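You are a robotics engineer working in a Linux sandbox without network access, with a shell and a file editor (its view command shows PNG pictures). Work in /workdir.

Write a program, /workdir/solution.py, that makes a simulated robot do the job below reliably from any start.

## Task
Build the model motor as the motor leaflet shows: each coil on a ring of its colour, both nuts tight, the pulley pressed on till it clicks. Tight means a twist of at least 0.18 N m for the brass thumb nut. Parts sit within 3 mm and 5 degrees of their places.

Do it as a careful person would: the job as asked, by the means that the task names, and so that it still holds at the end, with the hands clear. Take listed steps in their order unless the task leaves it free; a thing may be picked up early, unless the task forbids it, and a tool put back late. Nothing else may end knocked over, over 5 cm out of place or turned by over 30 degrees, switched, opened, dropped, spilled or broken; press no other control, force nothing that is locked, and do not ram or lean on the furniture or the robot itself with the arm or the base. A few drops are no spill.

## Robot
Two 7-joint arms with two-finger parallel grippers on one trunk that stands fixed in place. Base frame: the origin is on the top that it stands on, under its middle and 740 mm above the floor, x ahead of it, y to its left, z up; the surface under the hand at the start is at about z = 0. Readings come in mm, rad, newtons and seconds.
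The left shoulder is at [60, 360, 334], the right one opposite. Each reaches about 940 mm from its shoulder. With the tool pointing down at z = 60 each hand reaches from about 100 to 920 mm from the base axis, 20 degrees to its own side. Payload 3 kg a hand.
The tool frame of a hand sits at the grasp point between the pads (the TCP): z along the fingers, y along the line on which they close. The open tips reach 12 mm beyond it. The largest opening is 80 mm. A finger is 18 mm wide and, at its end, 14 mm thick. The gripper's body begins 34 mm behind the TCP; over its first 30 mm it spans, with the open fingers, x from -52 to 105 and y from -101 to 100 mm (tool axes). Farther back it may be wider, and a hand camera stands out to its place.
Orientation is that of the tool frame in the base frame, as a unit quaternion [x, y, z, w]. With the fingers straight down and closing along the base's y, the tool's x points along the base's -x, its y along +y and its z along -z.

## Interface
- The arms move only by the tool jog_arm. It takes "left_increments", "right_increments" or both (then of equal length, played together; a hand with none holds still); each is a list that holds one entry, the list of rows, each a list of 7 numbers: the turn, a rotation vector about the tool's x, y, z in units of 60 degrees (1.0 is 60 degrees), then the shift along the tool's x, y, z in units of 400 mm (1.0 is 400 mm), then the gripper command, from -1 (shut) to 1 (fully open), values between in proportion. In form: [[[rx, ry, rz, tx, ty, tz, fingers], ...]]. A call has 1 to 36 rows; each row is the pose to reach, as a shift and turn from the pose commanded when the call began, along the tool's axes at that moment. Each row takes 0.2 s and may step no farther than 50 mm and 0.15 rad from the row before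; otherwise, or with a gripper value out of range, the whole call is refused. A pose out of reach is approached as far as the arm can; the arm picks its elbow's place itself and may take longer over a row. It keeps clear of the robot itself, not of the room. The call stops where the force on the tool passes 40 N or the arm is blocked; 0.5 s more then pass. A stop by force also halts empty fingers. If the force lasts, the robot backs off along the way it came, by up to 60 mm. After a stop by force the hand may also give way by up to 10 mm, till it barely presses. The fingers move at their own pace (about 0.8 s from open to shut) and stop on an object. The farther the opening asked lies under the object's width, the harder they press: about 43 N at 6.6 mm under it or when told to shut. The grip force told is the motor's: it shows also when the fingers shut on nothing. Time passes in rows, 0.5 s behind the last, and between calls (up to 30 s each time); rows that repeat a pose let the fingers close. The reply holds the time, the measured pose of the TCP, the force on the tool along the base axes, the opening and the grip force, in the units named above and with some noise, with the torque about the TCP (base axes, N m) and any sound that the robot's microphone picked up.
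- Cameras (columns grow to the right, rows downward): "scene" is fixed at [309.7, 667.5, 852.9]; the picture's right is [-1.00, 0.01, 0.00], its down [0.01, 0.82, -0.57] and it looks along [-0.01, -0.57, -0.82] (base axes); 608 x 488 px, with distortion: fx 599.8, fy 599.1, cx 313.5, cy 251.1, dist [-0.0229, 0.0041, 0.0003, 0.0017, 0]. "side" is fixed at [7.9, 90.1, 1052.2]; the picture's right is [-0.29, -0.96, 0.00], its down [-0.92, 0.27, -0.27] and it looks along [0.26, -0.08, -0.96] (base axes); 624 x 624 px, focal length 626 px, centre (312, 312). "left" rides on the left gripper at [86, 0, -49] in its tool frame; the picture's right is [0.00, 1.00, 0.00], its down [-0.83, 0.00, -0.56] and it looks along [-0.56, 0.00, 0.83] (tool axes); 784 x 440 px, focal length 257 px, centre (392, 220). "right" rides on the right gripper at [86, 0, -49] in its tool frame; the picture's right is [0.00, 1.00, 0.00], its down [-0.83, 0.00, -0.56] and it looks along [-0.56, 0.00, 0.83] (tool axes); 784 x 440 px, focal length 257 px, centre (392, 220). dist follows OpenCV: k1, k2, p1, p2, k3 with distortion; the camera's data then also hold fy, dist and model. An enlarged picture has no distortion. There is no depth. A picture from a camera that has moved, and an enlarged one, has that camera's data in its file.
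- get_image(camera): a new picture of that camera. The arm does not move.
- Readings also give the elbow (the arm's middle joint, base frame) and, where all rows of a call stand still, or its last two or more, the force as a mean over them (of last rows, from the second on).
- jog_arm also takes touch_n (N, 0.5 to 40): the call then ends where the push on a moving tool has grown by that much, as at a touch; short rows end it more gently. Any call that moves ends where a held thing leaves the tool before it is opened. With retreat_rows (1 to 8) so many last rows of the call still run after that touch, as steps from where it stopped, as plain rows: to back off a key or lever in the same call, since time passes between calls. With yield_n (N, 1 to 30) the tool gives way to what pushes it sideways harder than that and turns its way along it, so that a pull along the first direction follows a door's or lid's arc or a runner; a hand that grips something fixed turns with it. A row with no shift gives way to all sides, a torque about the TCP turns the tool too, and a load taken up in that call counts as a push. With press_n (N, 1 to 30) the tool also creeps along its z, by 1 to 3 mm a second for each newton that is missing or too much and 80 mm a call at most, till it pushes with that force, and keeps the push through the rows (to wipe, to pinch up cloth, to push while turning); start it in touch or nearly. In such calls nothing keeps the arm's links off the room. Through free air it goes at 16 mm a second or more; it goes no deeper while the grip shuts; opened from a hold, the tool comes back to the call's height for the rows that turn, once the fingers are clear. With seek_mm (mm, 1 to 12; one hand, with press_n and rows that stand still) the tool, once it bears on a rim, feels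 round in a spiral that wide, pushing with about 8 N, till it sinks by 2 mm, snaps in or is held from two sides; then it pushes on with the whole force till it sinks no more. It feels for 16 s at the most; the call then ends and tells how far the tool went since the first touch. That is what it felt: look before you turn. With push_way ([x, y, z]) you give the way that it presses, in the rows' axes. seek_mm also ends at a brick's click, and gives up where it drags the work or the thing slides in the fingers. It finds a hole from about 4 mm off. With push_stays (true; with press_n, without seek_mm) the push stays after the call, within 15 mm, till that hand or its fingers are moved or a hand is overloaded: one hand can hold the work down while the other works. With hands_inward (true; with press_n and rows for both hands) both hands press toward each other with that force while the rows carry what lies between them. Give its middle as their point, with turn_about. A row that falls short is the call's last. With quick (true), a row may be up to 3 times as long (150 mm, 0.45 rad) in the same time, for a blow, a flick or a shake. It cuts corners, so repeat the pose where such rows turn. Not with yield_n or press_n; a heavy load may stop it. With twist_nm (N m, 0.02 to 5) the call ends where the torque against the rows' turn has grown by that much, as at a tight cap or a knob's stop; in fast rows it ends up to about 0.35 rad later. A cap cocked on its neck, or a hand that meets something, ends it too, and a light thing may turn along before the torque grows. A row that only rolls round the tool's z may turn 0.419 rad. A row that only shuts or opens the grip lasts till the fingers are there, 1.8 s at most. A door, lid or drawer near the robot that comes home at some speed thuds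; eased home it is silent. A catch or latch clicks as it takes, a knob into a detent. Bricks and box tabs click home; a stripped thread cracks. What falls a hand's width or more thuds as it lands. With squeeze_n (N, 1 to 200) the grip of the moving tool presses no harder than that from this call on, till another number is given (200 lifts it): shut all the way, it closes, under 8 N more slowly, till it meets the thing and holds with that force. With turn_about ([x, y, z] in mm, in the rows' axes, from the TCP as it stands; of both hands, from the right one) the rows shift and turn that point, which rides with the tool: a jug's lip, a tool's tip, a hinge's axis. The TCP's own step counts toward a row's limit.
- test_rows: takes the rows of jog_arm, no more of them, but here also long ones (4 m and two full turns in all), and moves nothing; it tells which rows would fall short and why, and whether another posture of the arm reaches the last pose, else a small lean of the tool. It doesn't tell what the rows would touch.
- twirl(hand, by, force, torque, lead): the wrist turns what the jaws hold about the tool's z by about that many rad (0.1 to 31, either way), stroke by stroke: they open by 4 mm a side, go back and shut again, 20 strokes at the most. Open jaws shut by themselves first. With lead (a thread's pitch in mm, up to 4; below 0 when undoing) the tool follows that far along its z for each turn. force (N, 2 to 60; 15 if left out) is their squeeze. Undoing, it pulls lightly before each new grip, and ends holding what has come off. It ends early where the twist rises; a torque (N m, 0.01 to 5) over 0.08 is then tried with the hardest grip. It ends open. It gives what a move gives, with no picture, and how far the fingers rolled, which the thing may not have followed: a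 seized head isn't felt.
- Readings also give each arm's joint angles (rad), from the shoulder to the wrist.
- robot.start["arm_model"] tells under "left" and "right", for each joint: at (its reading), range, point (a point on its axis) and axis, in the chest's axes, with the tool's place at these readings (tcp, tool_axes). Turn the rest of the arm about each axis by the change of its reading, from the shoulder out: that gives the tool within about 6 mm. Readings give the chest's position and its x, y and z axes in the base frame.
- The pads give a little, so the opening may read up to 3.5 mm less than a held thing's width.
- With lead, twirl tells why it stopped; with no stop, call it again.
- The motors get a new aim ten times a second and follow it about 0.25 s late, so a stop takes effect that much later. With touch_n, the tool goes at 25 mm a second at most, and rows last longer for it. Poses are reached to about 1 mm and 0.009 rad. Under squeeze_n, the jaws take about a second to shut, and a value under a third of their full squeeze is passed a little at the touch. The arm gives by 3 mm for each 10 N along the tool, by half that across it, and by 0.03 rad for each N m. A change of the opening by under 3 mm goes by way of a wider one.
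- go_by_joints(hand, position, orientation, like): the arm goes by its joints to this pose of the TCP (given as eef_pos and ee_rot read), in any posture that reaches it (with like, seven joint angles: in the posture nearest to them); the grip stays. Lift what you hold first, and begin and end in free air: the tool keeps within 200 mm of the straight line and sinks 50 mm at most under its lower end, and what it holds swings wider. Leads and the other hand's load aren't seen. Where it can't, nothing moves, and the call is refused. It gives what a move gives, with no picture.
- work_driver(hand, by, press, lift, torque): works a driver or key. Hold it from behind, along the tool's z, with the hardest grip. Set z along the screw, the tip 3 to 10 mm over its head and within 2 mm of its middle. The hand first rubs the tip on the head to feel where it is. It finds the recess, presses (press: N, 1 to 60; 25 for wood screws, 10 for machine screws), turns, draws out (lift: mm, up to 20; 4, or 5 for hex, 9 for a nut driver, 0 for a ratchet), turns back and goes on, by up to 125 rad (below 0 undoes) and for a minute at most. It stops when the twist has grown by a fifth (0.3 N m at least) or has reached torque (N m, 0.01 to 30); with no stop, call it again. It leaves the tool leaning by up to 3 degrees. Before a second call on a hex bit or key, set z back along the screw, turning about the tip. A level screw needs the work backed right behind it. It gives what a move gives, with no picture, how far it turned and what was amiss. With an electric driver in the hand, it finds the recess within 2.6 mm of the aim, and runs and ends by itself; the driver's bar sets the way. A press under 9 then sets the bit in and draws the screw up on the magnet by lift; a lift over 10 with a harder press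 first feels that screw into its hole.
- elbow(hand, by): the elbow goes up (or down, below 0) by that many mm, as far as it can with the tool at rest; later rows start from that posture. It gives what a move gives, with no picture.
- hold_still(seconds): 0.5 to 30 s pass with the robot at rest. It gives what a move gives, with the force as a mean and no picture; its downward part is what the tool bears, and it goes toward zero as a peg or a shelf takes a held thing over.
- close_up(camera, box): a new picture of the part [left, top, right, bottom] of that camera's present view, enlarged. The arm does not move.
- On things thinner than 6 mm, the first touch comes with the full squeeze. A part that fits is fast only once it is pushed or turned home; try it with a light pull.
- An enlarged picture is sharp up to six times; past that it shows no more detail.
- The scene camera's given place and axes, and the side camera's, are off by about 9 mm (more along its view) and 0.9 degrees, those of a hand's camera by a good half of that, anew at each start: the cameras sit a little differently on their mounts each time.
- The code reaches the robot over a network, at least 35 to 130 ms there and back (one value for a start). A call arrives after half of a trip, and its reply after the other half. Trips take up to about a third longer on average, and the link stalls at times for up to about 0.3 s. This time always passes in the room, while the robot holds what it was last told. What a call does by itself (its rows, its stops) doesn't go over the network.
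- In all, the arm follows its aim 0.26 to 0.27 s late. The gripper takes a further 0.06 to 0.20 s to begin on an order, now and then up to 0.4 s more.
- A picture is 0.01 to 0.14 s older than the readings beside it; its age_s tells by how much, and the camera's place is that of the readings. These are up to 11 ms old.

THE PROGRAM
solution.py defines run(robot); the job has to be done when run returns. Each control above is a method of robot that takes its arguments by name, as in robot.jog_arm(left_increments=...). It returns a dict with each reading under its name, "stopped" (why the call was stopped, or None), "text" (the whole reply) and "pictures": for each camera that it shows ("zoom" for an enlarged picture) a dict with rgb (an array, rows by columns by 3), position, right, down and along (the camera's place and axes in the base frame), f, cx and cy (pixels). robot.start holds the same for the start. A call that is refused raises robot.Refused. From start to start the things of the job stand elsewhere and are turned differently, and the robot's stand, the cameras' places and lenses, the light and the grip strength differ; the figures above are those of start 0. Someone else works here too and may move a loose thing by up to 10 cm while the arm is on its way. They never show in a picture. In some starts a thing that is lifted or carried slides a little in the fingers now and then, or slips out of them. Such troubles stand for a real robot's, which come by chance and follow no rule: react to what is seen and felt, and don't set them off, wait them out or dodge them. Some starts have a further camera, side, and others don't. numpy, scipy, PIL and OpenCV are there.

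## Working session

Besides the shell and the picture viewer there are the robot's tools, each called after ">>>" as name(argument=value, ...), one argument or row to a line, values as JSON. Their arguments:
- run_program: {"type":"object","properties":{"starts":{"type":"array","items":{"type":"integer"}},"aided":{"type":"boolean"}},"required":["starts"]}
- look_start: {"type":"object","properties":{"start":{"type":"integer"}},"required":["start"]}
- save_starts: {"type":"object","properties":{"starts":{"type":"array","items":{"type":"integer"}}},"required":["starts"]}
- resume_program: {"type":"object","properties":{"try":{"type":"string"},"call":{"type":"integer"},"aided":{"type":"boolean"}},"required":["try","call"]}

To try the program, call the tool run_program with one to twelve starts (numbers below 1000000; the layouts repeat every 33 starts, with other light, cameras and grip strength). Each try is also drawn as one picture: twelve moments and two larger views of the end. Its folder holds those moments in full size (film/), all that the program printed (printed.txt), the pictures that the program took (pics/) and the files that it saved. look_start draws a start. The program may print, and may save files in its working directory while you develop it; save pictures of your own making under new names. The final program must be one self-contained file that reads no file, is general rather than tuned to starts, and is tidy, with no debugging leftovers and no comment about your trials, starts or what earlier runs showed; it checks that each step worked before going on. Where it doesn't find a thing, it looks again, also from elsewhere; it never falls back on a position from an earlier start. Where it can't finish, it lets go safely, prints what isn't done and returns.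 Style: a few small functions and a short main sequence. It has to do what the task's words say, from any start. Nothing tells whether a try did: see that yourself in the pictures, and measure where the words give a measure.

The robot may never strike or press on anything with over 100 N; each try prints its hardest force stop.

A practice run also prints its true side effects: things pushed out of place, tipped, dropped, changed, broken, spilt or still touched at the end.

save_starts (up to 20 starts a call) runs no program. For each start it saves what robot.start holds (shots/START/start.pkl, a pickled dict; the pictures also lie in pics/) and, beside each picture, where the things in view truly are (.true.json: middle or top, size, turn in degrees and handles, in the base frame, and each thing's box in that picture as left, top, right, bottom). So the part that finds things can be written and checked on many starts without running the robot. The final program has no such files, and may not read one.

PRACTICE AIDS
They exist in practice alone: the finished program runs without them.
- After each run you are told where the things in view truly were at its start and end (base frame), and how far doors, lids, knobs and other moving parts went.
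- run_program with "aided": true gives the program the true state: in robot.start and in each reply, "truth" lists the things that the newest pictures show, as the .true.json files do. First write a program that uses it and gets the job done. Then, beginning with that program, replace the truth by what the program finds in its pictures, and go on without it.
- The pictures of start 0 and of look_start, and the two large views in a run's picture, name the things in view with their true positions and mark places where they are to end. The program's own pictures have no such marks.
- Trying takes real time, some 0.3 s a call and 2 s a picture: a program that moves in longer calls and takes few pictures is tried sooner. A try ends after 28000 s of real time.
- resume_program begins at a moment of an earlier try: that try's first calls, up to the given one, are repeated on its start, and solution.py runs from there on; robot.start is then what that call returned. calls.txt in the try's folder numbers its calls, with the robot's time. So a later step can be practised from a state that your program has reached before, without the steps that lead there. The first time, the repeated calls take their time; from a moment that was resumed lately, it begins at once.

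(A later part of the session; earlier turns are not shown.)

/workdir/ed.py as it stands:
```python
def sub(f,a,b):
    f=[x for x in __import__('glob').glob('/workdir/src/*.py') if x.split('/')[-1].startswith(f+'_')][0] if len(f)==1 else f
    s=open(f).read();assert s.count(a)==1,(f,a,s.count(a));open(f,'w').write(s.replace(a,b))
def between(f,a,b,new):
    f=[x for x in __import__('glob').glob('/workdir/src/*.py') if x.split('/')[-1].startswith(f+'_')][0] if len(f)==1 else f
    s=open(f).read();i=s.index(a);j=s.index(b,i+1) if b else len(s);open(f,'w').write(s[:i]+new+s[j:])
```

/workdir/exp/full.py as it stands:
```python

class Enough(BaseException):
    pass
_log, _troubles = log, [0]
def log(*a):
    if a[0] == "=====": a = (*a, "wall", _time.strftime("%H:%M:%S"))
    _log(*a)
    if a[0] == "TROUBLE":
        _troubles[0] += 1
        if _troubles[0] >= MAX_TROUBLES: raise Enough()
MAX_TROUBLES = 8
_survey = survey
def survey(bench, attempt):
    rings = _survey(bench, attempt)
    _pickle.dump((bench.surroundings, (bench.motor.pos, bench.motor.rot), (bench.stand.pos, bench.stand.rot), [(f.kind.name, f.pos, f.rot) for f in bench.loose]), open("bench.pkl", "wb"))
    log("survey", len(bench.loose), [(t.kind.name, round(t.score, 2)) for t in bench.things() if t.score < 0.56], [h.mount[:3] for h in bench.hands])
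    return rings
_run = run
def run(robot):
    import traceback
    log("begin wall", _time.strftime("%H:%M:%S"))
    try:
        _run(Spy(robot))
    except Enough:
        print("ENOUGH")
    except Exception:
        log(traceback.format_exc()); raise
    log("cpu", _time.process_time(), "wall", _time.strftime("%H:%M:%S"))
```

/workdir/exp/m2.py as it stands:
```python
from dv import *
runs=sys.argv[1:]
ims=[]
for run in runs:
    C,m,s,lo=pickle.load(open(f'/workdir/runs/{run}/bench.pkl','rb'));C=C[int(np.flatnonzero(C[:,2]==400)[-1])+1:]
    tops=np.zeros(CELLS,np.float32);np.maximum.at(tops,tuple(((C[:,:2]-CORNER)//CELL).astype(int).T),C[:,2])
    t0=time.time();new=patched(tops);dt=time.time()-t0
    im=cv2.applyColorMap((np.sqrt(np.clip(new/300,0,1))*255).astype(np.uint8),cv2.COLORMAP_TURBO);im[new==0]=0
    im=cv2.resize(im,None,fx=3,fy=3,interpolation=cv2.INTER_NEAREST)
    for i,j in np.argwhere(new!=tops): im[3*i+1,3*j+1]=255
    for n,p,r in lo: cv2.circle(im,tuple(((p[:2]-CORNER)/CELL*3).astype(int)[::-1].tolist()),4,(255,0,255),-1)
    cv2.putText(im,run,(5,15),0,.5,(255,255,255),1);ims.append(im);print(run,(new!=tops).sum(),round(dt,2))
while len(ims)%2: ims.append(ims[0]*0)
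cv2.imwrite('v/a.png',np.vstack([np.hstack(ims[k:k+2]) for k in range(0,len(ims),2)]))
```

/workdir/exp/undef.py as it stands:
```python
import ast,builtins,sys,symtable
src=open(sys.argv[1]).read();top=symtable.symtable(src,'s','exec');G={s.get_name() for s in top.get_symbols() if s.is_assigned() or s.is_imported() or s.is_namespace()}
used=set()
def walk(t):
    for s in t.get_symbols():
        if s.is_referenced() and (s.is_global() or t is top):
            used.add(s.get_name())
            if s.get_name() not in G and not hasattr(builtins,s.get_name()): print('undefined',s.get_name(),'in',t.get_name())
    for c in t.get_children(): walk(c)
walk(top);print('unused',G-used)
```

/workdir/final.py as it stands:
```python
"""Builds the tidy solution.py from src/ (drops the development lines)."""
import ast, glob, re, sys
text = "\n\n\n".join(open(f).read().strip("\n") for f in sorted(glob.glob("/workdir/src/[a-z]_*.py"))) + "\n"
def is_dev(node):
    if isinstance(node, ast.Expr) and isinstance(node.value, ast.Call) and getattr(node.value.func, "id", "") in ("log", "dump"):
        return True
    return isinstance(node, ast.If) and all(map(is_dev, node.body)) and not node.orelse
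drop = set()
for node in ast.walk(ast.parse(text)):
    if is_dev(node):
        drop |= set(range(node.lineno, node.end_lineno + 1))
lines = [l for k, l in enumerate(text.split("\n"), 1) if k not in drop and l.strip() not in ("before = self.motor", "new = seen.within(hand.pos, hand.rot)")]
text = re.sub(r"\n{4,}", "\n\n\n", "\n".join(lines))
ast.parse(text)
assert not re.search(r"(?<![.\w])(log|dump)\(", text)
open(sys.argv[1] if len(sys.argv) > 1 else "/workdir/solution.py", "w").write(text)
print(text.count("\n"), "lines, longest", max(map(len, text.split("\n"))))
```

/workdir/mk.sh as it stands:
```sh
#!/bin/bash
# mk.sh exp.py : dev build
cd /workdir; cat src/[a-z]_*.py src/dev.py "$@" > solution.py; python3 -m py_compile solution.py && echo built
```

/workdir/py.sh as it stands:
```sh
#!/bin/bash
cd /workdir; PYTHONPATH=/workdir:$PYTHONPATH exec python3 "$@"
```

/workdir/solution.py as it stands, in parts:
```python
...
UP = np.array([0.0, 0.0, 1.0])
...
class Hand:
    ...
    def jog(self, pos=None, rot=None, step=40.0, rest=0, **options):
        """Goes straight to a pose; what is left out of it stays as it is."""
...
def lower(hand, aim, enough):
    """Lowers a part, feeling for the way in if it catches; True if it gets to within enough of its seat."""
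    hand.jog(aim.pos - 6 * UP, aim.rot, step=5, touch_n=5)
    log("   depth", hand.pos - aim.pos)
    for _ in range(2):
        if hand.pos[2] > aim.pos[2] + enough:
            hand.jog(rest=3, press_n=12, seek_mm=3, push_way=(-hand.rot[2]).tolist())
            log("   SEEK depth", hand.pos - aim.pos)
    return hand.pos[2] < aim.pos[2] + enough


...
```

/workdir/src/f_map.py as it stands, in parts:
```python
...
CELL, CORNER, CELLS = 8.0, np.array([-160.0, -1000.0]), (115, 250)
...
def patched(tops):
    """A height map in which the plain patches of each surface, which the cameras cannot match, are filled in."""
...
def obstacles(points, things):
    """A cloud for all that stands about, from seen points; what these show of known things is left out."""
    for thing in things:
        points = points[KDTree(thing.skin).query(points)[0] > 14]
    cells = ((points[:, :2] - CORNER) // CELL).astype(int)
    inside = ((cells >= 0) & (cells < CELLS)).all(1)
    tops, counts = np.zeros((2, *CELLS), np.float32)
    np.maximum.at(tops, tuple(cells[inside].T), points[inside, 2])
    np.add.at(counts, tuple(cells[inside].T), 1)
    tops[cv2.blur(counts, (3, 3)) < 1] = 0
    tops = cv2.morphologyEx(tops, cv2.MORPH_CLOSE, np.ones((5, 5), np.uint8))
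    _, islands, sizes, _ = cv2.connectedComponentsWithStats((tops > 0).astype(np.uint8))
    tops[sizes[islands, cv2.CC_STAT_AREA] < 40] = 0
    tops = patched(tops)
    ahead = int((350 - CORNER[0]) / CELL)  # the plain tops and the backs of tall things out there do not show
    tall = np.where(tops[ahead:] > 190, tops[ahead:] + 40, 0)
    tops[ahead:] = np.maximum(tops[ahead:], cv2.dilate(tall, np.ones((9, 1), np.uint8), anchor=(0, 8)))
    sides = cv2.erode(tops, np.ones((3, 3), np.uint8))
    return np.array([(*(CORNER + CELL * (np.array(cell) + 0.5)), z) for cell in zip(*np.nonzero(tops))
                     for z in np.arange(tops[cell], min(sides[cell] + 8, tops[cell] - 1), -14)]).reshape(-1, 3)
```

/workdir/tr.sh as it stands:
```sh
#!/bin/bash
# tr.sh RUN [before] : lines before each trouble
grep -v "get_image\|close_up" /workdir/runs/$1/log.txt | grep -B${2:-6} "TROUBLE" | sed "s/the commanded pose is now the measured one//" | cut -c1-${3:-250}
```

View /workdir/v/a.png

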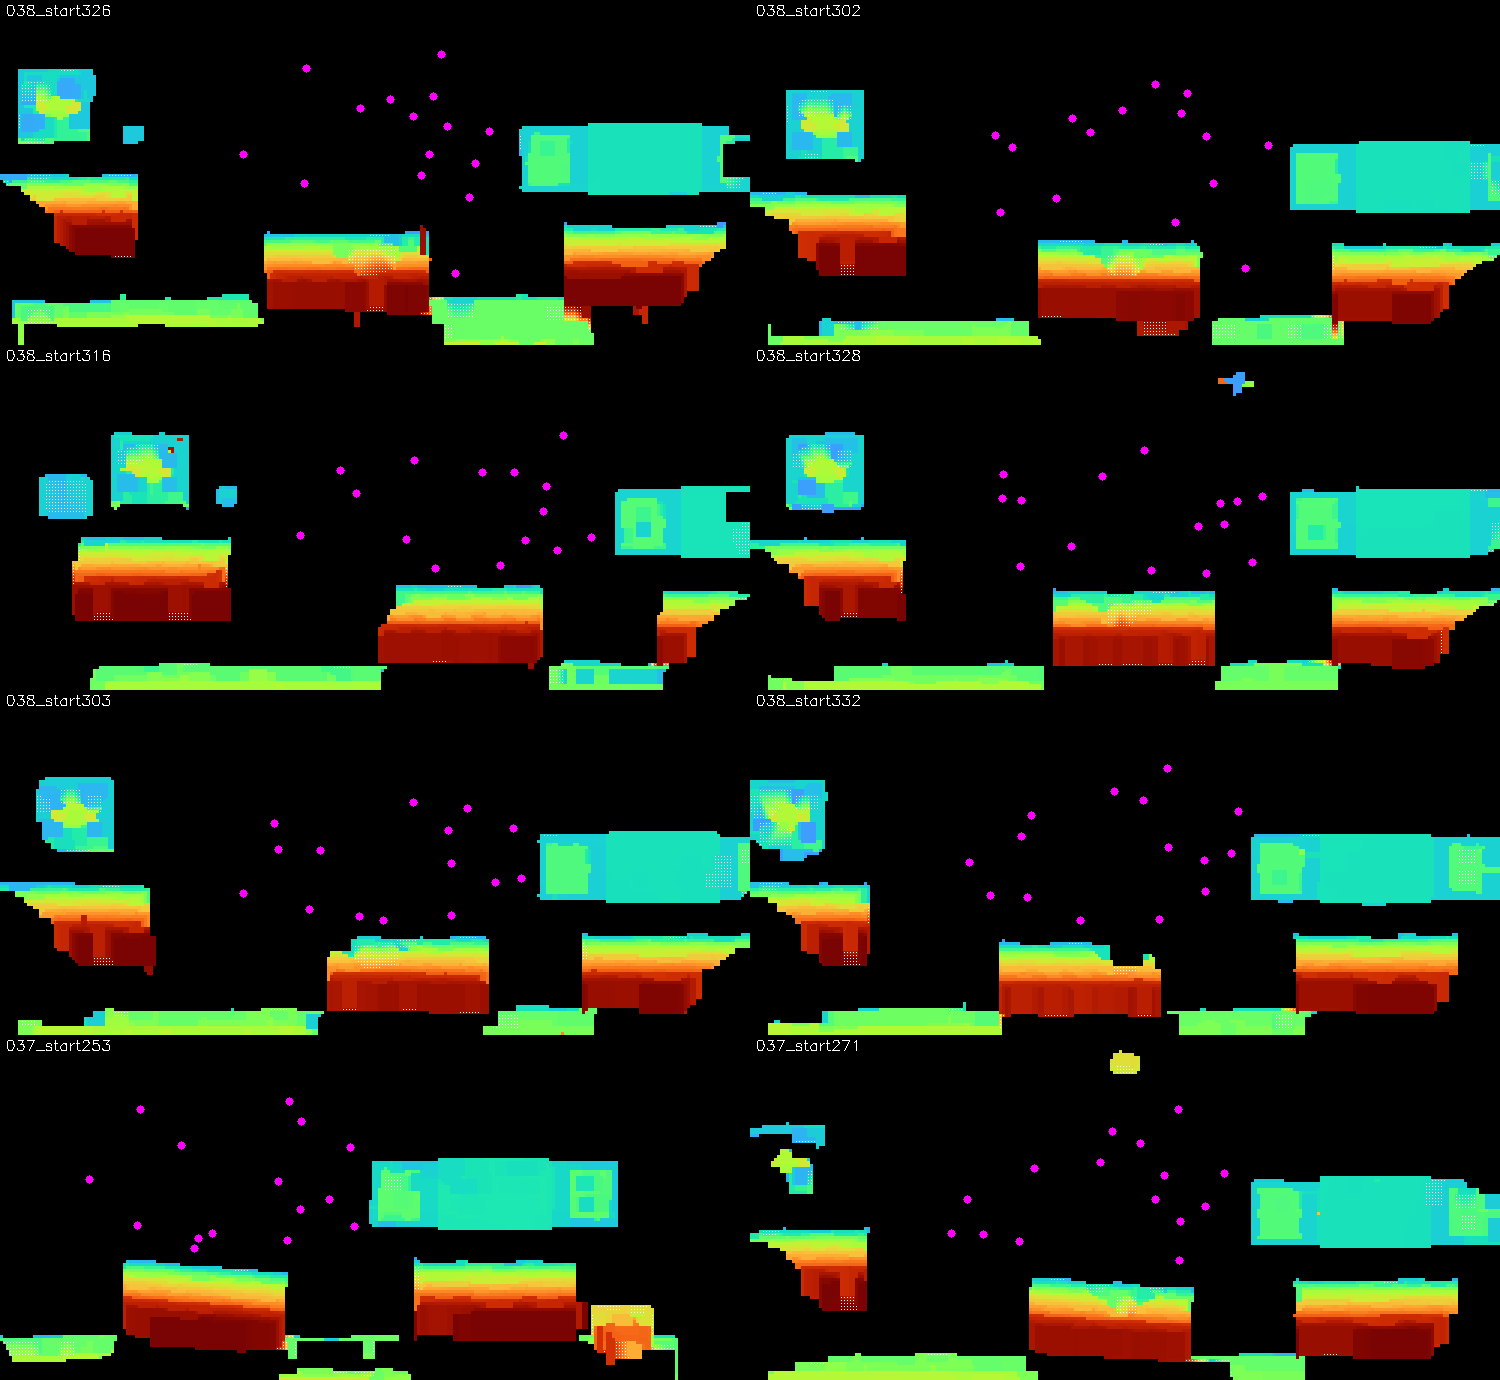

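```bash
cd /workdir && cp /tmp/src_037/a_head.py /tmp/src_037/f_map.py src/ && cat > /tmp/x.py <<'EOF'
from ed import *
sub('f','''    ahead = int((350 - CORNER[0]) / CELL)  # the plain tops and the backs of tall things out there do not show
''','''    tops = cv2.morphologyEx(tops, cv2.MORPH_CLOSE, np.ones((1, 25), np.uint8))  # across plain or gleaming patches
    ahead = int((350 - CORNER[0]) / CELL)  # the plain tops and the backs of tall things out there do not show
''')
sub('exp/m2.py','new=patched(tops)','new=cv2.morphologyEx(tops, cv2.MORPH_CLOSE, np.ones((1, 25), np.uint8))')
sub('exp/m2.py','new!=tops): im','new>tops+6): im')
EOF
./py.sh /tmp/x.py; ./py.sh exp/m2.py 038_start{326,316,303,332} 037_start{253,271,265,285}
```

```text
038_start326 5610 0.01
038_start316 4222 0.0
038_start303 4391 0.0
038_start332 4344 0.0
037_start253 3654 0.0
037_start271 3817 0.0
037_start265 5098 0.0
037_start285 3587 0.0
```

View /workdir/v/a.png

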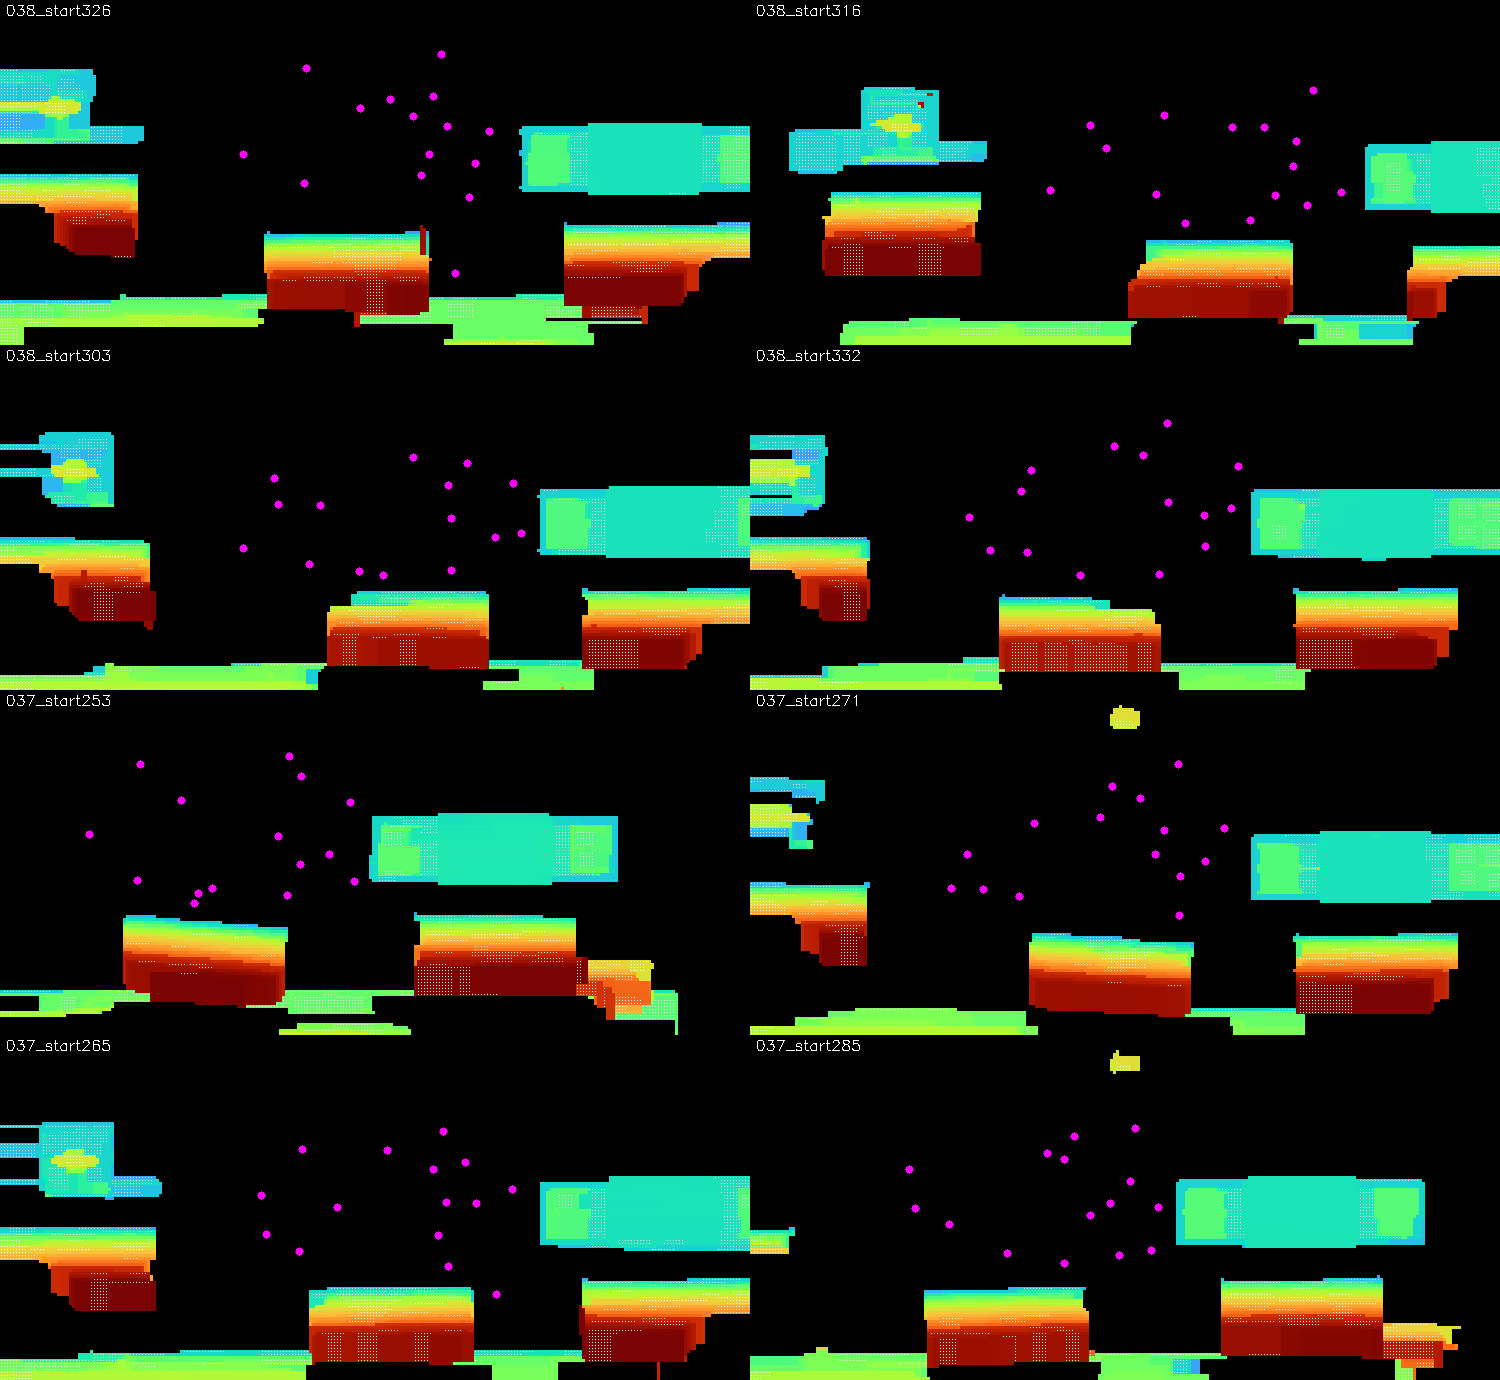

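```bash
cd /workdir && sed -i 's/^MAX_TROUBLES = 8/MAX_TROUBLES = 14/' exp/full.py && ./mk.sh exp/full.py
```

```text
built
```

>>> run_program(
  starts=[334,338,339,342,343,340],
)

```text
start 334: the program ran to its end; ended at 922 s after 696 calls; force stops 0; side effects: none; picture: runs/039_start334/film.png
truly, at the start (base frame, mm): red coil middle [448.0, 169.0, 12.0], turned -51.0 degrees; yellow coil middle [439.0, 282.0, 12.0], turned 31.0 degrees; blue coil middle [140.0, 120.0, 12.0], turned 138.0 degrees; red coil middle [441.0, 518.0, 12.0], turned 124.0 degrees; yellow coil middle [498.0, 442.0, 12.0], turned -92.0 degrees; blue coil middle [148.0, 223.0, 12.0], turned 138.0 degrees; spacer tube middle [255.0, -159.0, 50.0], turned -94.0 degrees; spacer tube middle [381.0, -30.0, 50.0], turned -94.0 degrees; bronze bush middle [190.0, 29.0, 9.0], turned -122.0 degrees; magnet rotor middle [372.0, -217.0, 52.0], turned 18.0 degrees; bearing bridge middle [446.0, 369.0, 5.0], turned 172.0 degrees; bronze bush middle [246.0, -237.0, 9.0], turned -85.0 degrees; brass thumb nut middle [276.0, 398.0, 8.0], turned 45.0 degrees; brass thumb nut middle [218.0, 461.0, 8.0], turned -6.0 degrees; belt pulley middle [236.0, 287.0, 8.0], turned -154.0 degrees; motor leaflet middle [598.0, 105.0, 133.0], turned -88.0 degrees
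truly, at the end (base frame, mm): red coil middle [293.0, 168.0, 32.0], turned 69.0 degrees; yellow coil middle [271.0, 131.0, 32.0], turned 90.0 degrees; blue coil middle [337.0, 168.0, 32.0], turned 2.0 degrees; red coil middle [336.0, 92.0, 32.0], turned 64.0 degrees; yellow coil middle [359.0, 130.0, 32.0], turned -63.0 degrees; blue coil middle [293.0, 93.0, 32.0], turned 152.0 degrees; spacer tube middle [315.0, 45.0, 50.0], turned -14.0 degrees; spacer tube middle [315.0, 216.0, 50.0], turned -34.0 degrees; bronze bush middle [314.0, 130.0, 21.0], turned -136.0 degrees; magnet rotor middle [315.0, 130.0, 66.0], turned 47.0 degrees; bearing bridge middle [315.0, 131.0, 85.0], turned 90.0 degrees; bronze bush middle [315.0, 131.0, 91.0], turned -42.0 degrees; brass thumb nut middle [315.0, 216.0, 97.0], turned -26.0 degrees; brass thumb nut middle [315.0, 44.0, 97.0], turned -121.0 degrees; belt pulley middle [315.0, 130.0, 114.0], turned -124.0 degrees; blue knurled nut middle [175.0, -746.0, 91.0], turned -90.0 degrees
The motor is built.

start 338: the program ran to its end; ended at 1016 s after 812 calls; force stops 0; side effects: none; picture: runs/039_start338/film.png
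truly, at the start (base frame, mm): red coil middle [444.0, 104.0, 12.0], turned -152.0 degrees; yellow coil middle [453.0, 156.0, 12.0], turned -178.0 degrees; blue coil middle [173.0, 119.0, 12.0], turned -96.0 degrees; red coil middle [106.0, 218.0, 12.0], turned 180.0 degrees; yellow coil middle [274.0, 194.0, 12.0], turned 72.0 degrees; blue coil middle [96.0, 155.0, 12.0], turned -51.0 degrees; spacer tube middle [253.0, -341.0, 50.0], turned -65.0 degrees; spacer tube middle [304.0, -168.0, 50.0], turned -65.0 degrees; bronze bush middle [183.0, -26.0, 9.0], turned 136.0 degrees; magnet rotor middle [324.0, -264.0, 56.0], turned -65.0 degrees; bearing bridge middle [414.0, 318.0, 5.0], turned -93.0 degrees; bronze bush middle [148.0, -98.0, 9.0], turned -94.0 degrees; brass thumb nut middle [228.0, 332.0, 8.0], turned 107.0 degrees; brass thumb nut middle [249.0, 260.0, 8.0], turned -10.0 degrees; belt pulley middle [572.0, 250.0, 8.0], turned -147.0 degrees; motor leaflet middle [598.0, -72.0, 133.0], turned -93.0 degrees
truly, at the end (base frame, mm): red coil middle [292.0, 68.0, 32.0], turned -153.0 degrees; yellow coil middle [358.0, 30.0, 32.0], turned 47.0 degrees; blue coil middle [336.0, 68.0, 32.0], turned 145.0 degrees; red coil middle [337.0, -9.0, 32.0], turned -90.0 degrees; yellow coil middle [271.0, 29.0, 32.0], turned 42.0 degrees; blue coil middle [293.0, -9.0, 32.0], turned -52.0 degrees; spacer tube middle [314.0, -56.0, 50.0], turned -97.0 degrees; spacer tube middle [314.0, 116.0, 50.0], turned -37.0 degrees; bronze bush middle [314.0, 29.0, 91.0], turned -120.0 degrees; magnet rotor middle [314.0, 30.0, 66.0], turned -19.0 degrees; bearing bridge middle [314.0, 29.0, 85.0], turned -90.0 degrees; bronze bush middle [314.0, 30.0, 21.0],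 turned -48.0 degrees; brass thumb nut middle [314.0, -56.0, 97.0], turned 141.0 degrees; brass thumb nut middle [314.0, 116.0, 97.0], turned -36.0 degrees; belt pulley middle [314.0, 30.0, 114.0], turned -102.0 degrees; blue knurled nut middle [175.0, -754.0, 91.0], turned -90.0 degrees
truly, parts that move: dynamo trainer load dial turns from 0 (shut) to 100 (open) degrees: 0 at the start, 0 to 0 on the way, 0 at the end; dynamo trainer drain button slides from 0 (shut) to 3 (open) mm: -0 at the start, -0 to -0 on the way, -0 at the end
putting on the red coil, attempt 1: the hand did not get all the way
putting on the nut, attempt 1: it slipped out of the fingers
The motor is built.

start 339: the program ran to its end; ended at 940 s after 757 calls; force stops 0; side effects: none; picture: runs/039_start339/film.png
truly, at the start (base frame, mm): red coil middle [352.0, 177.0, 12.0], turned -171.0 degrees; yellow coil middle [480.0, 274.0, 12.0], turned 177.0 degrees; blue coil middle [286.0, 74.0, 12.0], turned -53.0 degrees; red coil middle [263.0, 180.0, 12.0], turned 126.0 degrees; yellow coil middle [345.0, 103.0, 12.0], turned -16.0 degrees; blue coil middle [165.0, -14.0, 12.0], turned -7.0 degrees; spacer tube middle [262.0, -372.0, 50.0], turned -90.0 degrees; spacer tube middle [380.0, -236.0, 50.0], turned -90.0 degrees; bronze bush middle [367.0, -430.0, 9.0], turned -47.0 degrees; magnet rotor middle [117.0, -140.0, 52.0], turned -91.0 degrees; bearing bridge middle [408.0, 168.0, 5.0], turned -89.0 degrees; bronze bush middle [221.0, -456.0, 9.0], turned 12.0 degrees; brass thumb nut middle [100.0, 161.0, 8.0], turned -116.0 degrees; brass thumb nut middle [156.0, 239.0, 8.0], turned -64.0 degrees; belt pulley middle [150.0, 50.0, 8.0], turned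 34.0 degrees; plug-in link middle [370.0, 381.0, 30.0], turned 90.0 degrees
truly, at the end (base frame, mm): red coil middle [336.0, -108.0, 32.0], turned 129.0 degrees; yellow coil middle [359.0, -70.0, 32.0], turned 45.0 degrees; blue coil middle [336.0, -32.0, 32.0], turned -144.0 degrees; red coil middle [292.0, -31.0, 32.0], turned -164.0 degrees; yellow coil middle [271.0, -69.0, 32.0], turned 3.0 degrees; blue coil middle [292.0, -107.0, 32.0], turned 12.0 degrees; spacer tube middle [314.0, -155.0, 50.0], turned 178.0 degrees; spacer tube middle [315.0, 16.0, 50.0], turned -127.0 degrees; bronze bush middle [315.0, -70.0, 21.0], turned 104.0 degrees; magnet rotor middle [314.0, -70.0, 66.0], turned -44.0 degrees; bearing bridge middle [314.0, -69.0, 85.0], turned -90.0 degrees; bronze bush middle [314.0, -69.0, 91.0], turned 51.0 degrees; brass thumb nut middle [315.0, 16.0, 97.0], turned 149.0 degrees; brass thumb nut middle [314.0, -156.0, 97.0], turned -9.0 degrees; belt pulley middle [314.0, -70.0, 114.0], turned 18.0 degrees; blue knurled nut middle [175.0, -854.0, 91.0], turned -90.0 degrees
putting on the blue coil, attempt 1: it slipped out of the fingers
The motor is built.

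start 342: the program ran to its end; ended at 1039 s after 812 calls; force stops 2, the hardest at 40 N; side effects: none; picture: runs/039_start342/film.png
truly, at the start (base frame, mm): red coil middle [425.0, -179.0, 12.0], turned 122.0 degrees; yellow coil middle [428.0, -105.0, 12.0], turned 18.0 degrees; blue coil middle [193.0, 20.0, 12.0], turned 43.0 degrees; red coil middle [332.0, 194.0, 12.0], turned 47.0 degrees; yellow coil middle [311.0, 286.0, 12.0], turned -42.0 degrees; blue coil middle [224.0, 119.0, 12.0], turned -151.0 degrees; spacer tube middle [273.0, -417.0, 50.0], turned -93.0 degrees; spacer tube middle [398.0, -287.0, 50.0], turned -93.0 degrees; bronze bush middle [201.0, -203.0, 9.0], turned 91.0 degrees; magnet rotor middle [371.0, -382.0, 56.0], turned -93.0 degrees; bearing bridge middle [435.0, 155.0, 5.0], turned -90.0 degrees; bronze bush middle [215.0, -400.0, 9.0], turned -34.0 degrees; brass thumb nut middle [344.0, 133.0, 8.0], turned -110.0 degrees; brass thumb nut middle [97.0, 196.0, 8.0], turned -152.0 degrees; belt pulley middle [270.0, 191.0, 8.0], turned 86.0 degrees; motor leaflet middle [569.0, -58.0, 133.0], turned -91.0 degrees
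truly, at the end (base frame, mm): red coil middle [292.0, -32.0, 32.0], turned 46.0 degrees; yellow coil middle [271.0, -70.0, 32.0], turned 63.0 degrees; blue coil middle [293.0, -108.0, 32.0], turned -145.0 degrees; red coil middle [336.0, -108.0, 32.0], turned 16.0 degrees; yellow coil middle [358.0, -70.0, 32.0], turned 138.0 degrees; blue coil middle [336.0, -32.0, 32.0], turned 119.0 degrees; spacer tube middle [314.0, -156.0, 50.0], turned 176.0 degrees; spacer tube middle [314.0, 16.0, 50.0], turned -16.0 degrees; bronze bush middle [314.0, -70.0, 21.0], turned 135.0 degrees; magnet rotor middle [313.0, -70.0, 66.0], turned -77.0 degrees; bearing bridge middle [314.0, -70.0, 85.0], turned -90.0 degrees; bronze bush middle [314.0, -70.0, 91.0], turned 157.0 degrees; brass thumb nut middle [314.0, 16.0, 97.0], turned -147.0 degrees; brass thumb nut middle [314.0, -156.0, 97.0], turned -87.0 degrees; belt pulley middle [313.0, -70.0, 114.0], turned 57.0 degrees; blue knurled nut middle [175.0, -854.0, 91.0], turned -90.0 degrees
putting on the bush, attempt 1: it slipped out of the fingers
The motor is built.

start 343: the program ran to its end; ended at 982 s after 712 calls; force stops 0; side effects: none; picture: runs/039_start343/film.png
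truly, at the start (base frame, mm): red coil middle [91.0, 195.0, 12.0], turned 63.0 degrees; yellow coil middle [164.0, -54.0, 12.0], turned -6.0 degrees; blue coil middle [344.0, 114.0, 12.0], turned -160.0 degrees; red coil middle [429.0, 301.0, 12.0], turned 5.0 degrees; yellow coil middle [332.0, 215.0, 12.0], turned 45.0 degrees; blue coil middle [295.0, 281.0, 12.0], turned 148.0 degrees; spacer tube middle [284.0, -362.0, 50.0], turned -94.0 degrees; spacer tube middle [411.0, -234.0, 50.0], turned -94.0 degrees; bronze bush middle [203.0, -294.0, 9.0], turned 19.0 degrees; magnet rotor middle [360.0, -450.0, 52.0], turned 69.0 degrees; bearing bridge middle [450.0, 128.0, 5.0], turned -94.0 degrees; bronze bush middle [424.0, -39.0, 9.0], turned 51.0 degrees; brass thumb nut middle [357.0, 279.0, 8.0], turned -111.0 degrees; brass thumb nut middle [175.0, 190.0, 8.0], turned 17.0 degrees; belt pulley middle [242.0, 126.0, 8.0], turned -87.0 degrees; motor leaflet middle [593.0, -38.0, 133.0], turned -89.0 degrees
truly, at the end (base frame, mm): red coil middle [336.0, -109.0, 32.0], turned 135.0 degrees; yellow coil middle [270.0, -71.0, 32.0], turned -4.0 degrees; blue coil middle [337.0, -32.0, 32.0], turned 148.0 degrees; red coil middle [292.0, -32.0, 32.0], turned -135.0 degrees; yellow coil middle [358.0, -70.0, 32.0], turned -1.0 degrees; blue coil middle [292.0, -108.0, 32.0], turned -121.0 degrees; spacer tube middle [313.0, -156.0, 50.0], turned -123.0 degrees; spacer tube middle [314.0, 15.0, 50.0], turned -34.0 degrees; bronze bush middle [313.0, -70.0, 91.0], turned 76.0 degrees; magnet rotor middle [313.0, -70.0, 66.0], turned 128.0 degrees; bearing bridge middle [313.0, -70.0, 85.0], turned -90.0 degrees; bronze bush middle [313.0, -70.0, 21.0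], turned 18.0 degrees; brass thumb nut middle [315.0, 16.0, 97.0], turned 166.0 degrees; brass thumb nut middle [313.0, -156.0, 97.0], turned 41.0 degrees; belt pulley middle [313.0, -70.0, 114.0], turned -132.0 degrees; blue knurled nut middle [175.0, -854.0, 91.0], turned -90.0 degrees
truly, parts that move: press lever turns from 0 (shut) to 90 (open) degrees: -0 at the start, -0 to -0 on the way, -0 at the end
The motor is built.

start 340: the program ran to its end; ended at 902 s after 690 calls; force stops 0; side effects: none; picture: runs/039_start340/film.png
truly, at the start (base frame, mm): red coil middle [132.0, 172.0, 12.0], turned 40.0 degrees; yellow coil middle [172.0, 376.0, 12.0], turned 97.0 degrees; blue coil middle [441.0, -64.0, 12.0], turned 15.0 degrees; red coil middle [312.0, 243.0, 12.0], turned -101.0 degrees; yellow coil middle [133.0, 267.0, 12.0], turned -112.0 degrees; blue coil middle [190.0, 92.0, 12.0], turned -98.0 degrees; spacer tube middle [219.0, -253.0, 50.0], turned -88.0 degrees; spacer tube middle [331.0, -112.0, 50.0], turned -88.0 degrees; bronze bush middle [145.0, -74.0, 9.0], turned 171.0 degrees; magnet rotor middle [313.0, -209.0, 56.0], turned -88.0 degrees; bearing bridge middle [442.0, 274.0, 5.0], turned -90.0 degrees; bronze bush middle [448.0, -200.0, 9.0], turned 93.0 degrees; brass thumb nut middle [306.0, 349.0, 8.0], turned 28.0 degrees; brass thumb nut middle [389.0, 315.0, 8.0], turned -119.0 degrees; belt pulley middle [224.0, 432.0, 8.0], turned -44.0 degrees; motor leaflet middle [596.0, 103.0, 133.0], turned -91.0 degrees
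truly, at the end (base frame, mm): red coil middle [293.0, 118.0, 32.0], turned 54.0 degrees; yellow coil middle [271.0, 81.0, 32.0], turned -69.0 degrees; blue coil middle [337.0, 118.0, 32.0], turned 135.0 degrees; red coil middle [337.0, 42.0, 32.0], turned -116.0 degrees; yellow coil middle [359.0, 79.0, 32.0], turned -38.0 degrees; blue coil middle [293.0, 42.0, 32.0], turned -99.0 degrees; spacer tube middle [313.0, -6.0, 50.0], turned -29.0 degrees; spacer tube middle [316.0, 166.0, 50.0], turned -85.0 degrees; bronze bush middle [315.0, 80.0, 91.0], turned -105.0 degrees; magnet rotor middle [315.0, 80.0, 66.0], turned -72.0 degrees; bearing bridge middle [314.0, 79.0, 85.0], turned 89.0 degrees; bronze bush middle [315.0, 80.0, 21.0], turned 63.0 degrees; brass thumb nut middle [314.0, -6.0, 97.0], turned -43.0 degrees; brass thumb nut middle [316.0, 166.0, 97.0], turned -146.0 degrees; belt pulley middle [315.0, 80.0, 114.0], turned -120.0 degrees; blue knurled nut middle [175.0, -704.0, 91.0], turned -90.0 degrees
The motor is built.
```

```bash
cd /workdir; grep -v "get_image\|close_up" runs/039_start342/log.txt | grep -B7 -A3 "passed its limit" | cut -c1-260; echo; echo "#### 338"; ./tr.sh 039_start338 7 240 | head -9
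```

```text
  #202 t226.1 jog_arm r [  0.   0. -75.]  -> [332.6, 193.1, 114.0] F[0.4, -0.7, -0.6] T0.01 w28.5 g34.1  
  #204 t227.2 go_by_joints r   -> [370.3, 193.6, 114.0] F[0.6, 0.1, -1.1] T0.06 w28.5 g34.5 dq 0.01 
  #205 t229.4 go_by_joints r   -> [370.4, -108.8, 92.7] F[-0.4, -0.2, -1.1] T0.0 w28.5 g34.0 dq 0.01 
  #206 t230.3 go_by_joints r   -> [337.2, -108.3, 92.6] F[0.8, 0.6, -1.0] T-0.02 w28.5 g33.8 dq 0.01 
   in hand [-0.3 -0.2  0.3] [ 0.1 -0.3  0. ] [0.75, 0.74, 0.74] at [ 0.  -0.2 24.6]
   motor [314.6 -69.9   0. ] [-0.5  1.1 -0.1] 0.19 0.72
  #210 t231.5 go_by_joints r   -> [336.3, -107.6, 75.2] F[0.5, -0.4, -0.5] T0.0 w28.5 g34.0 dq 0.06 
  #211 t233.7 jog_arm r [-0.2 -0.1 36. ] {'touch_n': 5} -> [336.8, -107.5, 44.0] F[0.0, 0.2, -0.4] T-0.05 w28.5 g34.2  ['stopped in row 8 (right hand): the force on the tool passed its limit at 40 N (the readings are from after the stop); the commanded pose is
   depth [ 0.3  0.4 -0.7]
  #212 t235.2 jog_arm r [0. 0. 0.] {'squeeze_n': 200} -> [336.7, -107.5, 44.0] F[0.5, -0.4, 0.0] T0.01 w35.5 g0.0  
  #213 t236.2 jog_arm r [  0.2   0.1 -45. ]  -> [336.5, -106.6, 90.3] F[-0.1, 0.8, 0.1] T0.01 w35.5 g0.0  
--
  #247 t275.3 jog_arm r [0. 0. 0.] {'squeeze_n': 200} -> [428.7, -104.9, 24.3] F[-0.4, 0.0, 0.6] T-0.01 w28.7 g34.5  
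  #248 t276.5 jog_arm r [  0.   0. -15.] {'touch_n': 8} -> [428.4, -104.8, 38.8] F[-0.5, -0.2, -0.9] T0.01 w28.7 g33.8  
  #249 t277.8 jog_arm r [  0.   0. -75.]  -> [428.6, -104.6, 114.9] F[0.1, -0.4, -0.3] T-0.01 w28.7 g34.2  
  #251 t279.3 go_by_joints r   -> [269.9, -69.7, 92.7] F[0.2, -0.5, -0.9] T0.02 w28.7 g33.8 dq 0.19 
   in hand [ 0.8 -0.3  0.3] [-0.2 -0.2 -0. ] [0.77, 0.77, 0.71] at [ 0.6 -0.3 24.6]
   motor [314.8 -69.8  -0.1] [ 0.4  0.2 -0.1] 0.17 0.67
  #255 t280.7 go_by_joints r   -> [270.9, -69.1, 74.5] F[-0.4, 0.4, -0.7] T0.0 w28.7 g34.0 dq 0.09 
  #256 t282.9 jog_arm r [-0.1  0.1 36. ] {'touch_n': 5} -> [271.0, -70.0, 44.4] F[-0.1, -1.1, 0.6] T0.01 w28.7 g33.9  ['stopped in row 8 (right hand): the force on the tool passed its limit at 40 N (the readings are from after the stop); the commanded pose is 
   depth [ 0.  -0.8 -0.1]
  #257 t284.2 jog_arm r [0. 0. 0.] {'squeeze_n': 200} -> [271.0, -70.0, 44.4] F[-0.4, 0.9, 1.5] T0.01 w34.4 g0.0  
  #258 t285.4 jog_arm r [  0.1  -0.1 -45. ]  -> [269.7, -70.2, 89.0] F[0.0, 0.3, 0.2] T-0.01 w34.4 g0.0  

#### 338
  #193 t210.5 go_by_joints r   -> [417.6, -86.6, 207.2] F[-0.4, -0.5, 0.0] T0.0 w39.8 g0.0 dq 0.02 
  #194 t212.0 go_by_joints r   -> [393.5, 65.2, 178.6] F[-0.7, -0.2, -0.5] T-0.03 w39.8 g0.2 dq 0.02 
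  #195 t214.0 go_by_joints r   -> [369.3, 215.8, 149.6] F[0.1, -0.1, -0.6] T-0.01 w39.8 g0.0 dq 0.03 
  #196 t215.5 go_by_joints r   -> [237.5, 216.2, 133.8] F[0.2, 0.2, 0.0] T-0.01 w39.8 g0.1 dq 0.02 
  #197 t217.5 go_by_joints r   -> [106.0, 215.9, 117.4] F[-0.2, -0.4, -0.6] T0.0 w39.8 g0.1 dq 0.03 
   plan right  tilt -30 cost 37 open 40.0 [106.2 217.5  12. ] wrist 0
  #199 t220.1 jog_arm r [25.   0.  43.3] {'touch_n': 8} -> [105.4, 215.7, 74.7] F[-0.6, 0.0, -0.5] T0.02 w39.8 g0.0  ["stopped in row 6 (right hand): the arm was blocked (arm near the robot's body); "]
TROUBLE the hand did not get all the way 
--
```

```bash
cd /workdir && cp -r src /tmp/src_039 && cat > /tmp/x.py <<'EOF'
from ed import *
sub('i','''    hand.jog(aim.pos - 6 * UP, aim.rot, step=5, touch_n=5)
''','''    if not hand.jog(aim.pos + 3 * UP, aim.rot, step=5, touch_n=5)["stopped"]:
        hand.jog(aim.pos - 6 * UP, step=1.5, touch_n=5)
''')
EOF
./py.sh /tmp/x.py && python3 final.py && python3 exp/undef.py solution.py && grep -n "#" solution.py | cut -c1-170 && grep -n "print(\|open(\|truth" solution.py
```

```text
1715 lines, longest 120
unused {'run'}
73:# ---------------------------------------------------------------- the kit
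77:SLAB_TOP = 20.0  # of the motor's base plate and of the wooden stand
151:    tints: tuple = ()  # the tints that show within reach of its middle, each with at least that share
154:    tilts: tuple = (0, 90)  # in which it can rest; with one over 90 among them, its two ends differ
155:    width: float = 0.0  # between the pads
156:    waist: float = 0.0  # where on its axis it is gripped
157:    ledge: float = 0.0  # the finger tips stay this far over its foot
187:PEG = turned((4, 0), (4, 14))  # on the stand, inside each spacer
198:    score: float = 0.0  # how well the last pictures bore it out
244:# ---------------------------------------------------------------- arms and hands
246:PAD = np.array([0.0, 0.0, 3.0])  # the pads' middle in the tool frame
346:        self.mount = np.zeros(6)  # the camera's shift and turn from its given place
348:        self.held = None  # the held thing, in the tool frame
350:        self.trail = []  # the stops by which it came
441:# ---------------------------------------------------------------- planning moves
452:    opening: float = 80.0  # of the fingers, at its widest
453:    thing: Thing = None  # that it takes, or is to put in place
454:    held: Thing = None  # the same in the tool frame
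455:    stroke: np.ndarray = None  # by which it pushes a thing
607:# ---------------------------------------------------------------- seeing: outlines against edges
609:FAINT = 0.05  # the contrast of an edge that counts half
674:            logs -= 0.7 * logs.mean(2, keepdims=True)  # colour counts more than shade
792:# ---------------------------------------------------------------- seeing: the heights of the surroundings
859:    tops = cv2.morphologyEx(tops, cv2.MORPH_CLOSE, np.ones((1, 25), np.uint8))  # across plain or gleaming patches
860:    ahead = int((350 - CORNER[0]) / CELL)  # the plain tops and the backs of tall things out there do not show
868:# ---------------------------------------------------------------- seeing: finding things
870:# From which hue to which, and the least saturation.
874:SURE = 0.48  # the score from which a thing counts as seen
1023:# ---------------------------------------------------------------- the bench
1025:EYE, SIGHT = np.array([86.0, 0.0, -49.0]), np.array([-0.56, 0.0, 0.83])  # a hand's camera in the tool frame
1034:        self.motor = self.stand = None  # the motor is the base plate with all that sits on it
1035:        self.stand_place = None  # where the stand was first seen
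1036:        self.wanted = list(PARTS)  # the kinds of the parts that are not yet on the motor
1038:        self.last = None  # the plan that a hand last went for
1039:        self.failed = []  # plans that came to nothing in this step
1243:# ---------------------------------------------------------------- taking and putting down
1245:TILTS = (0, 15, -15, 30, -30, 48, 58)  # at which a hand can work just over the table; the last is a bold one
1246:SPARE = 10.0  # the fingers open so much wider than a part
1247:DETOUR = 200.0  # the cost of putting a part down and taking it anew
1248:HOVER = 22.0  # a held part is looked at this far over the place where it enters
1249:SHORT = {SPACER: 45.0, NUT: 8.3}  # so far over their seats these parts are on their studs, to slide or be turned down
1250:LEEWAY = {NUT: 9.0, PULLEY: 0.0}  # how far from its seat a part may be seen, if not 3 mm; the pulley has to be heard
1251:NUT_GRIP = 17.5 * UP  # the TCP over a nut's seat while it turns the nut
1252:TIGHT = (0.36, 0.3, 0.24)  # N m; the twists to try on a nut, as weak fingers slip before they reach the first
1469:# ---------------------------------------------------------------- putting parts on the motor
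1601:# ---------------------------------------------------------------- the job
1620:            print(f"putting a part down: {trouble}")
1696:            print(f"{name}, attempt {attempt + 1}: {trouble}")
1711:        print("The motor is built.")
1713:        print(f"Stopped: {trouble}. Not on the motor: {', '.join(kind.name for kind in bench.wanted)}.")
```

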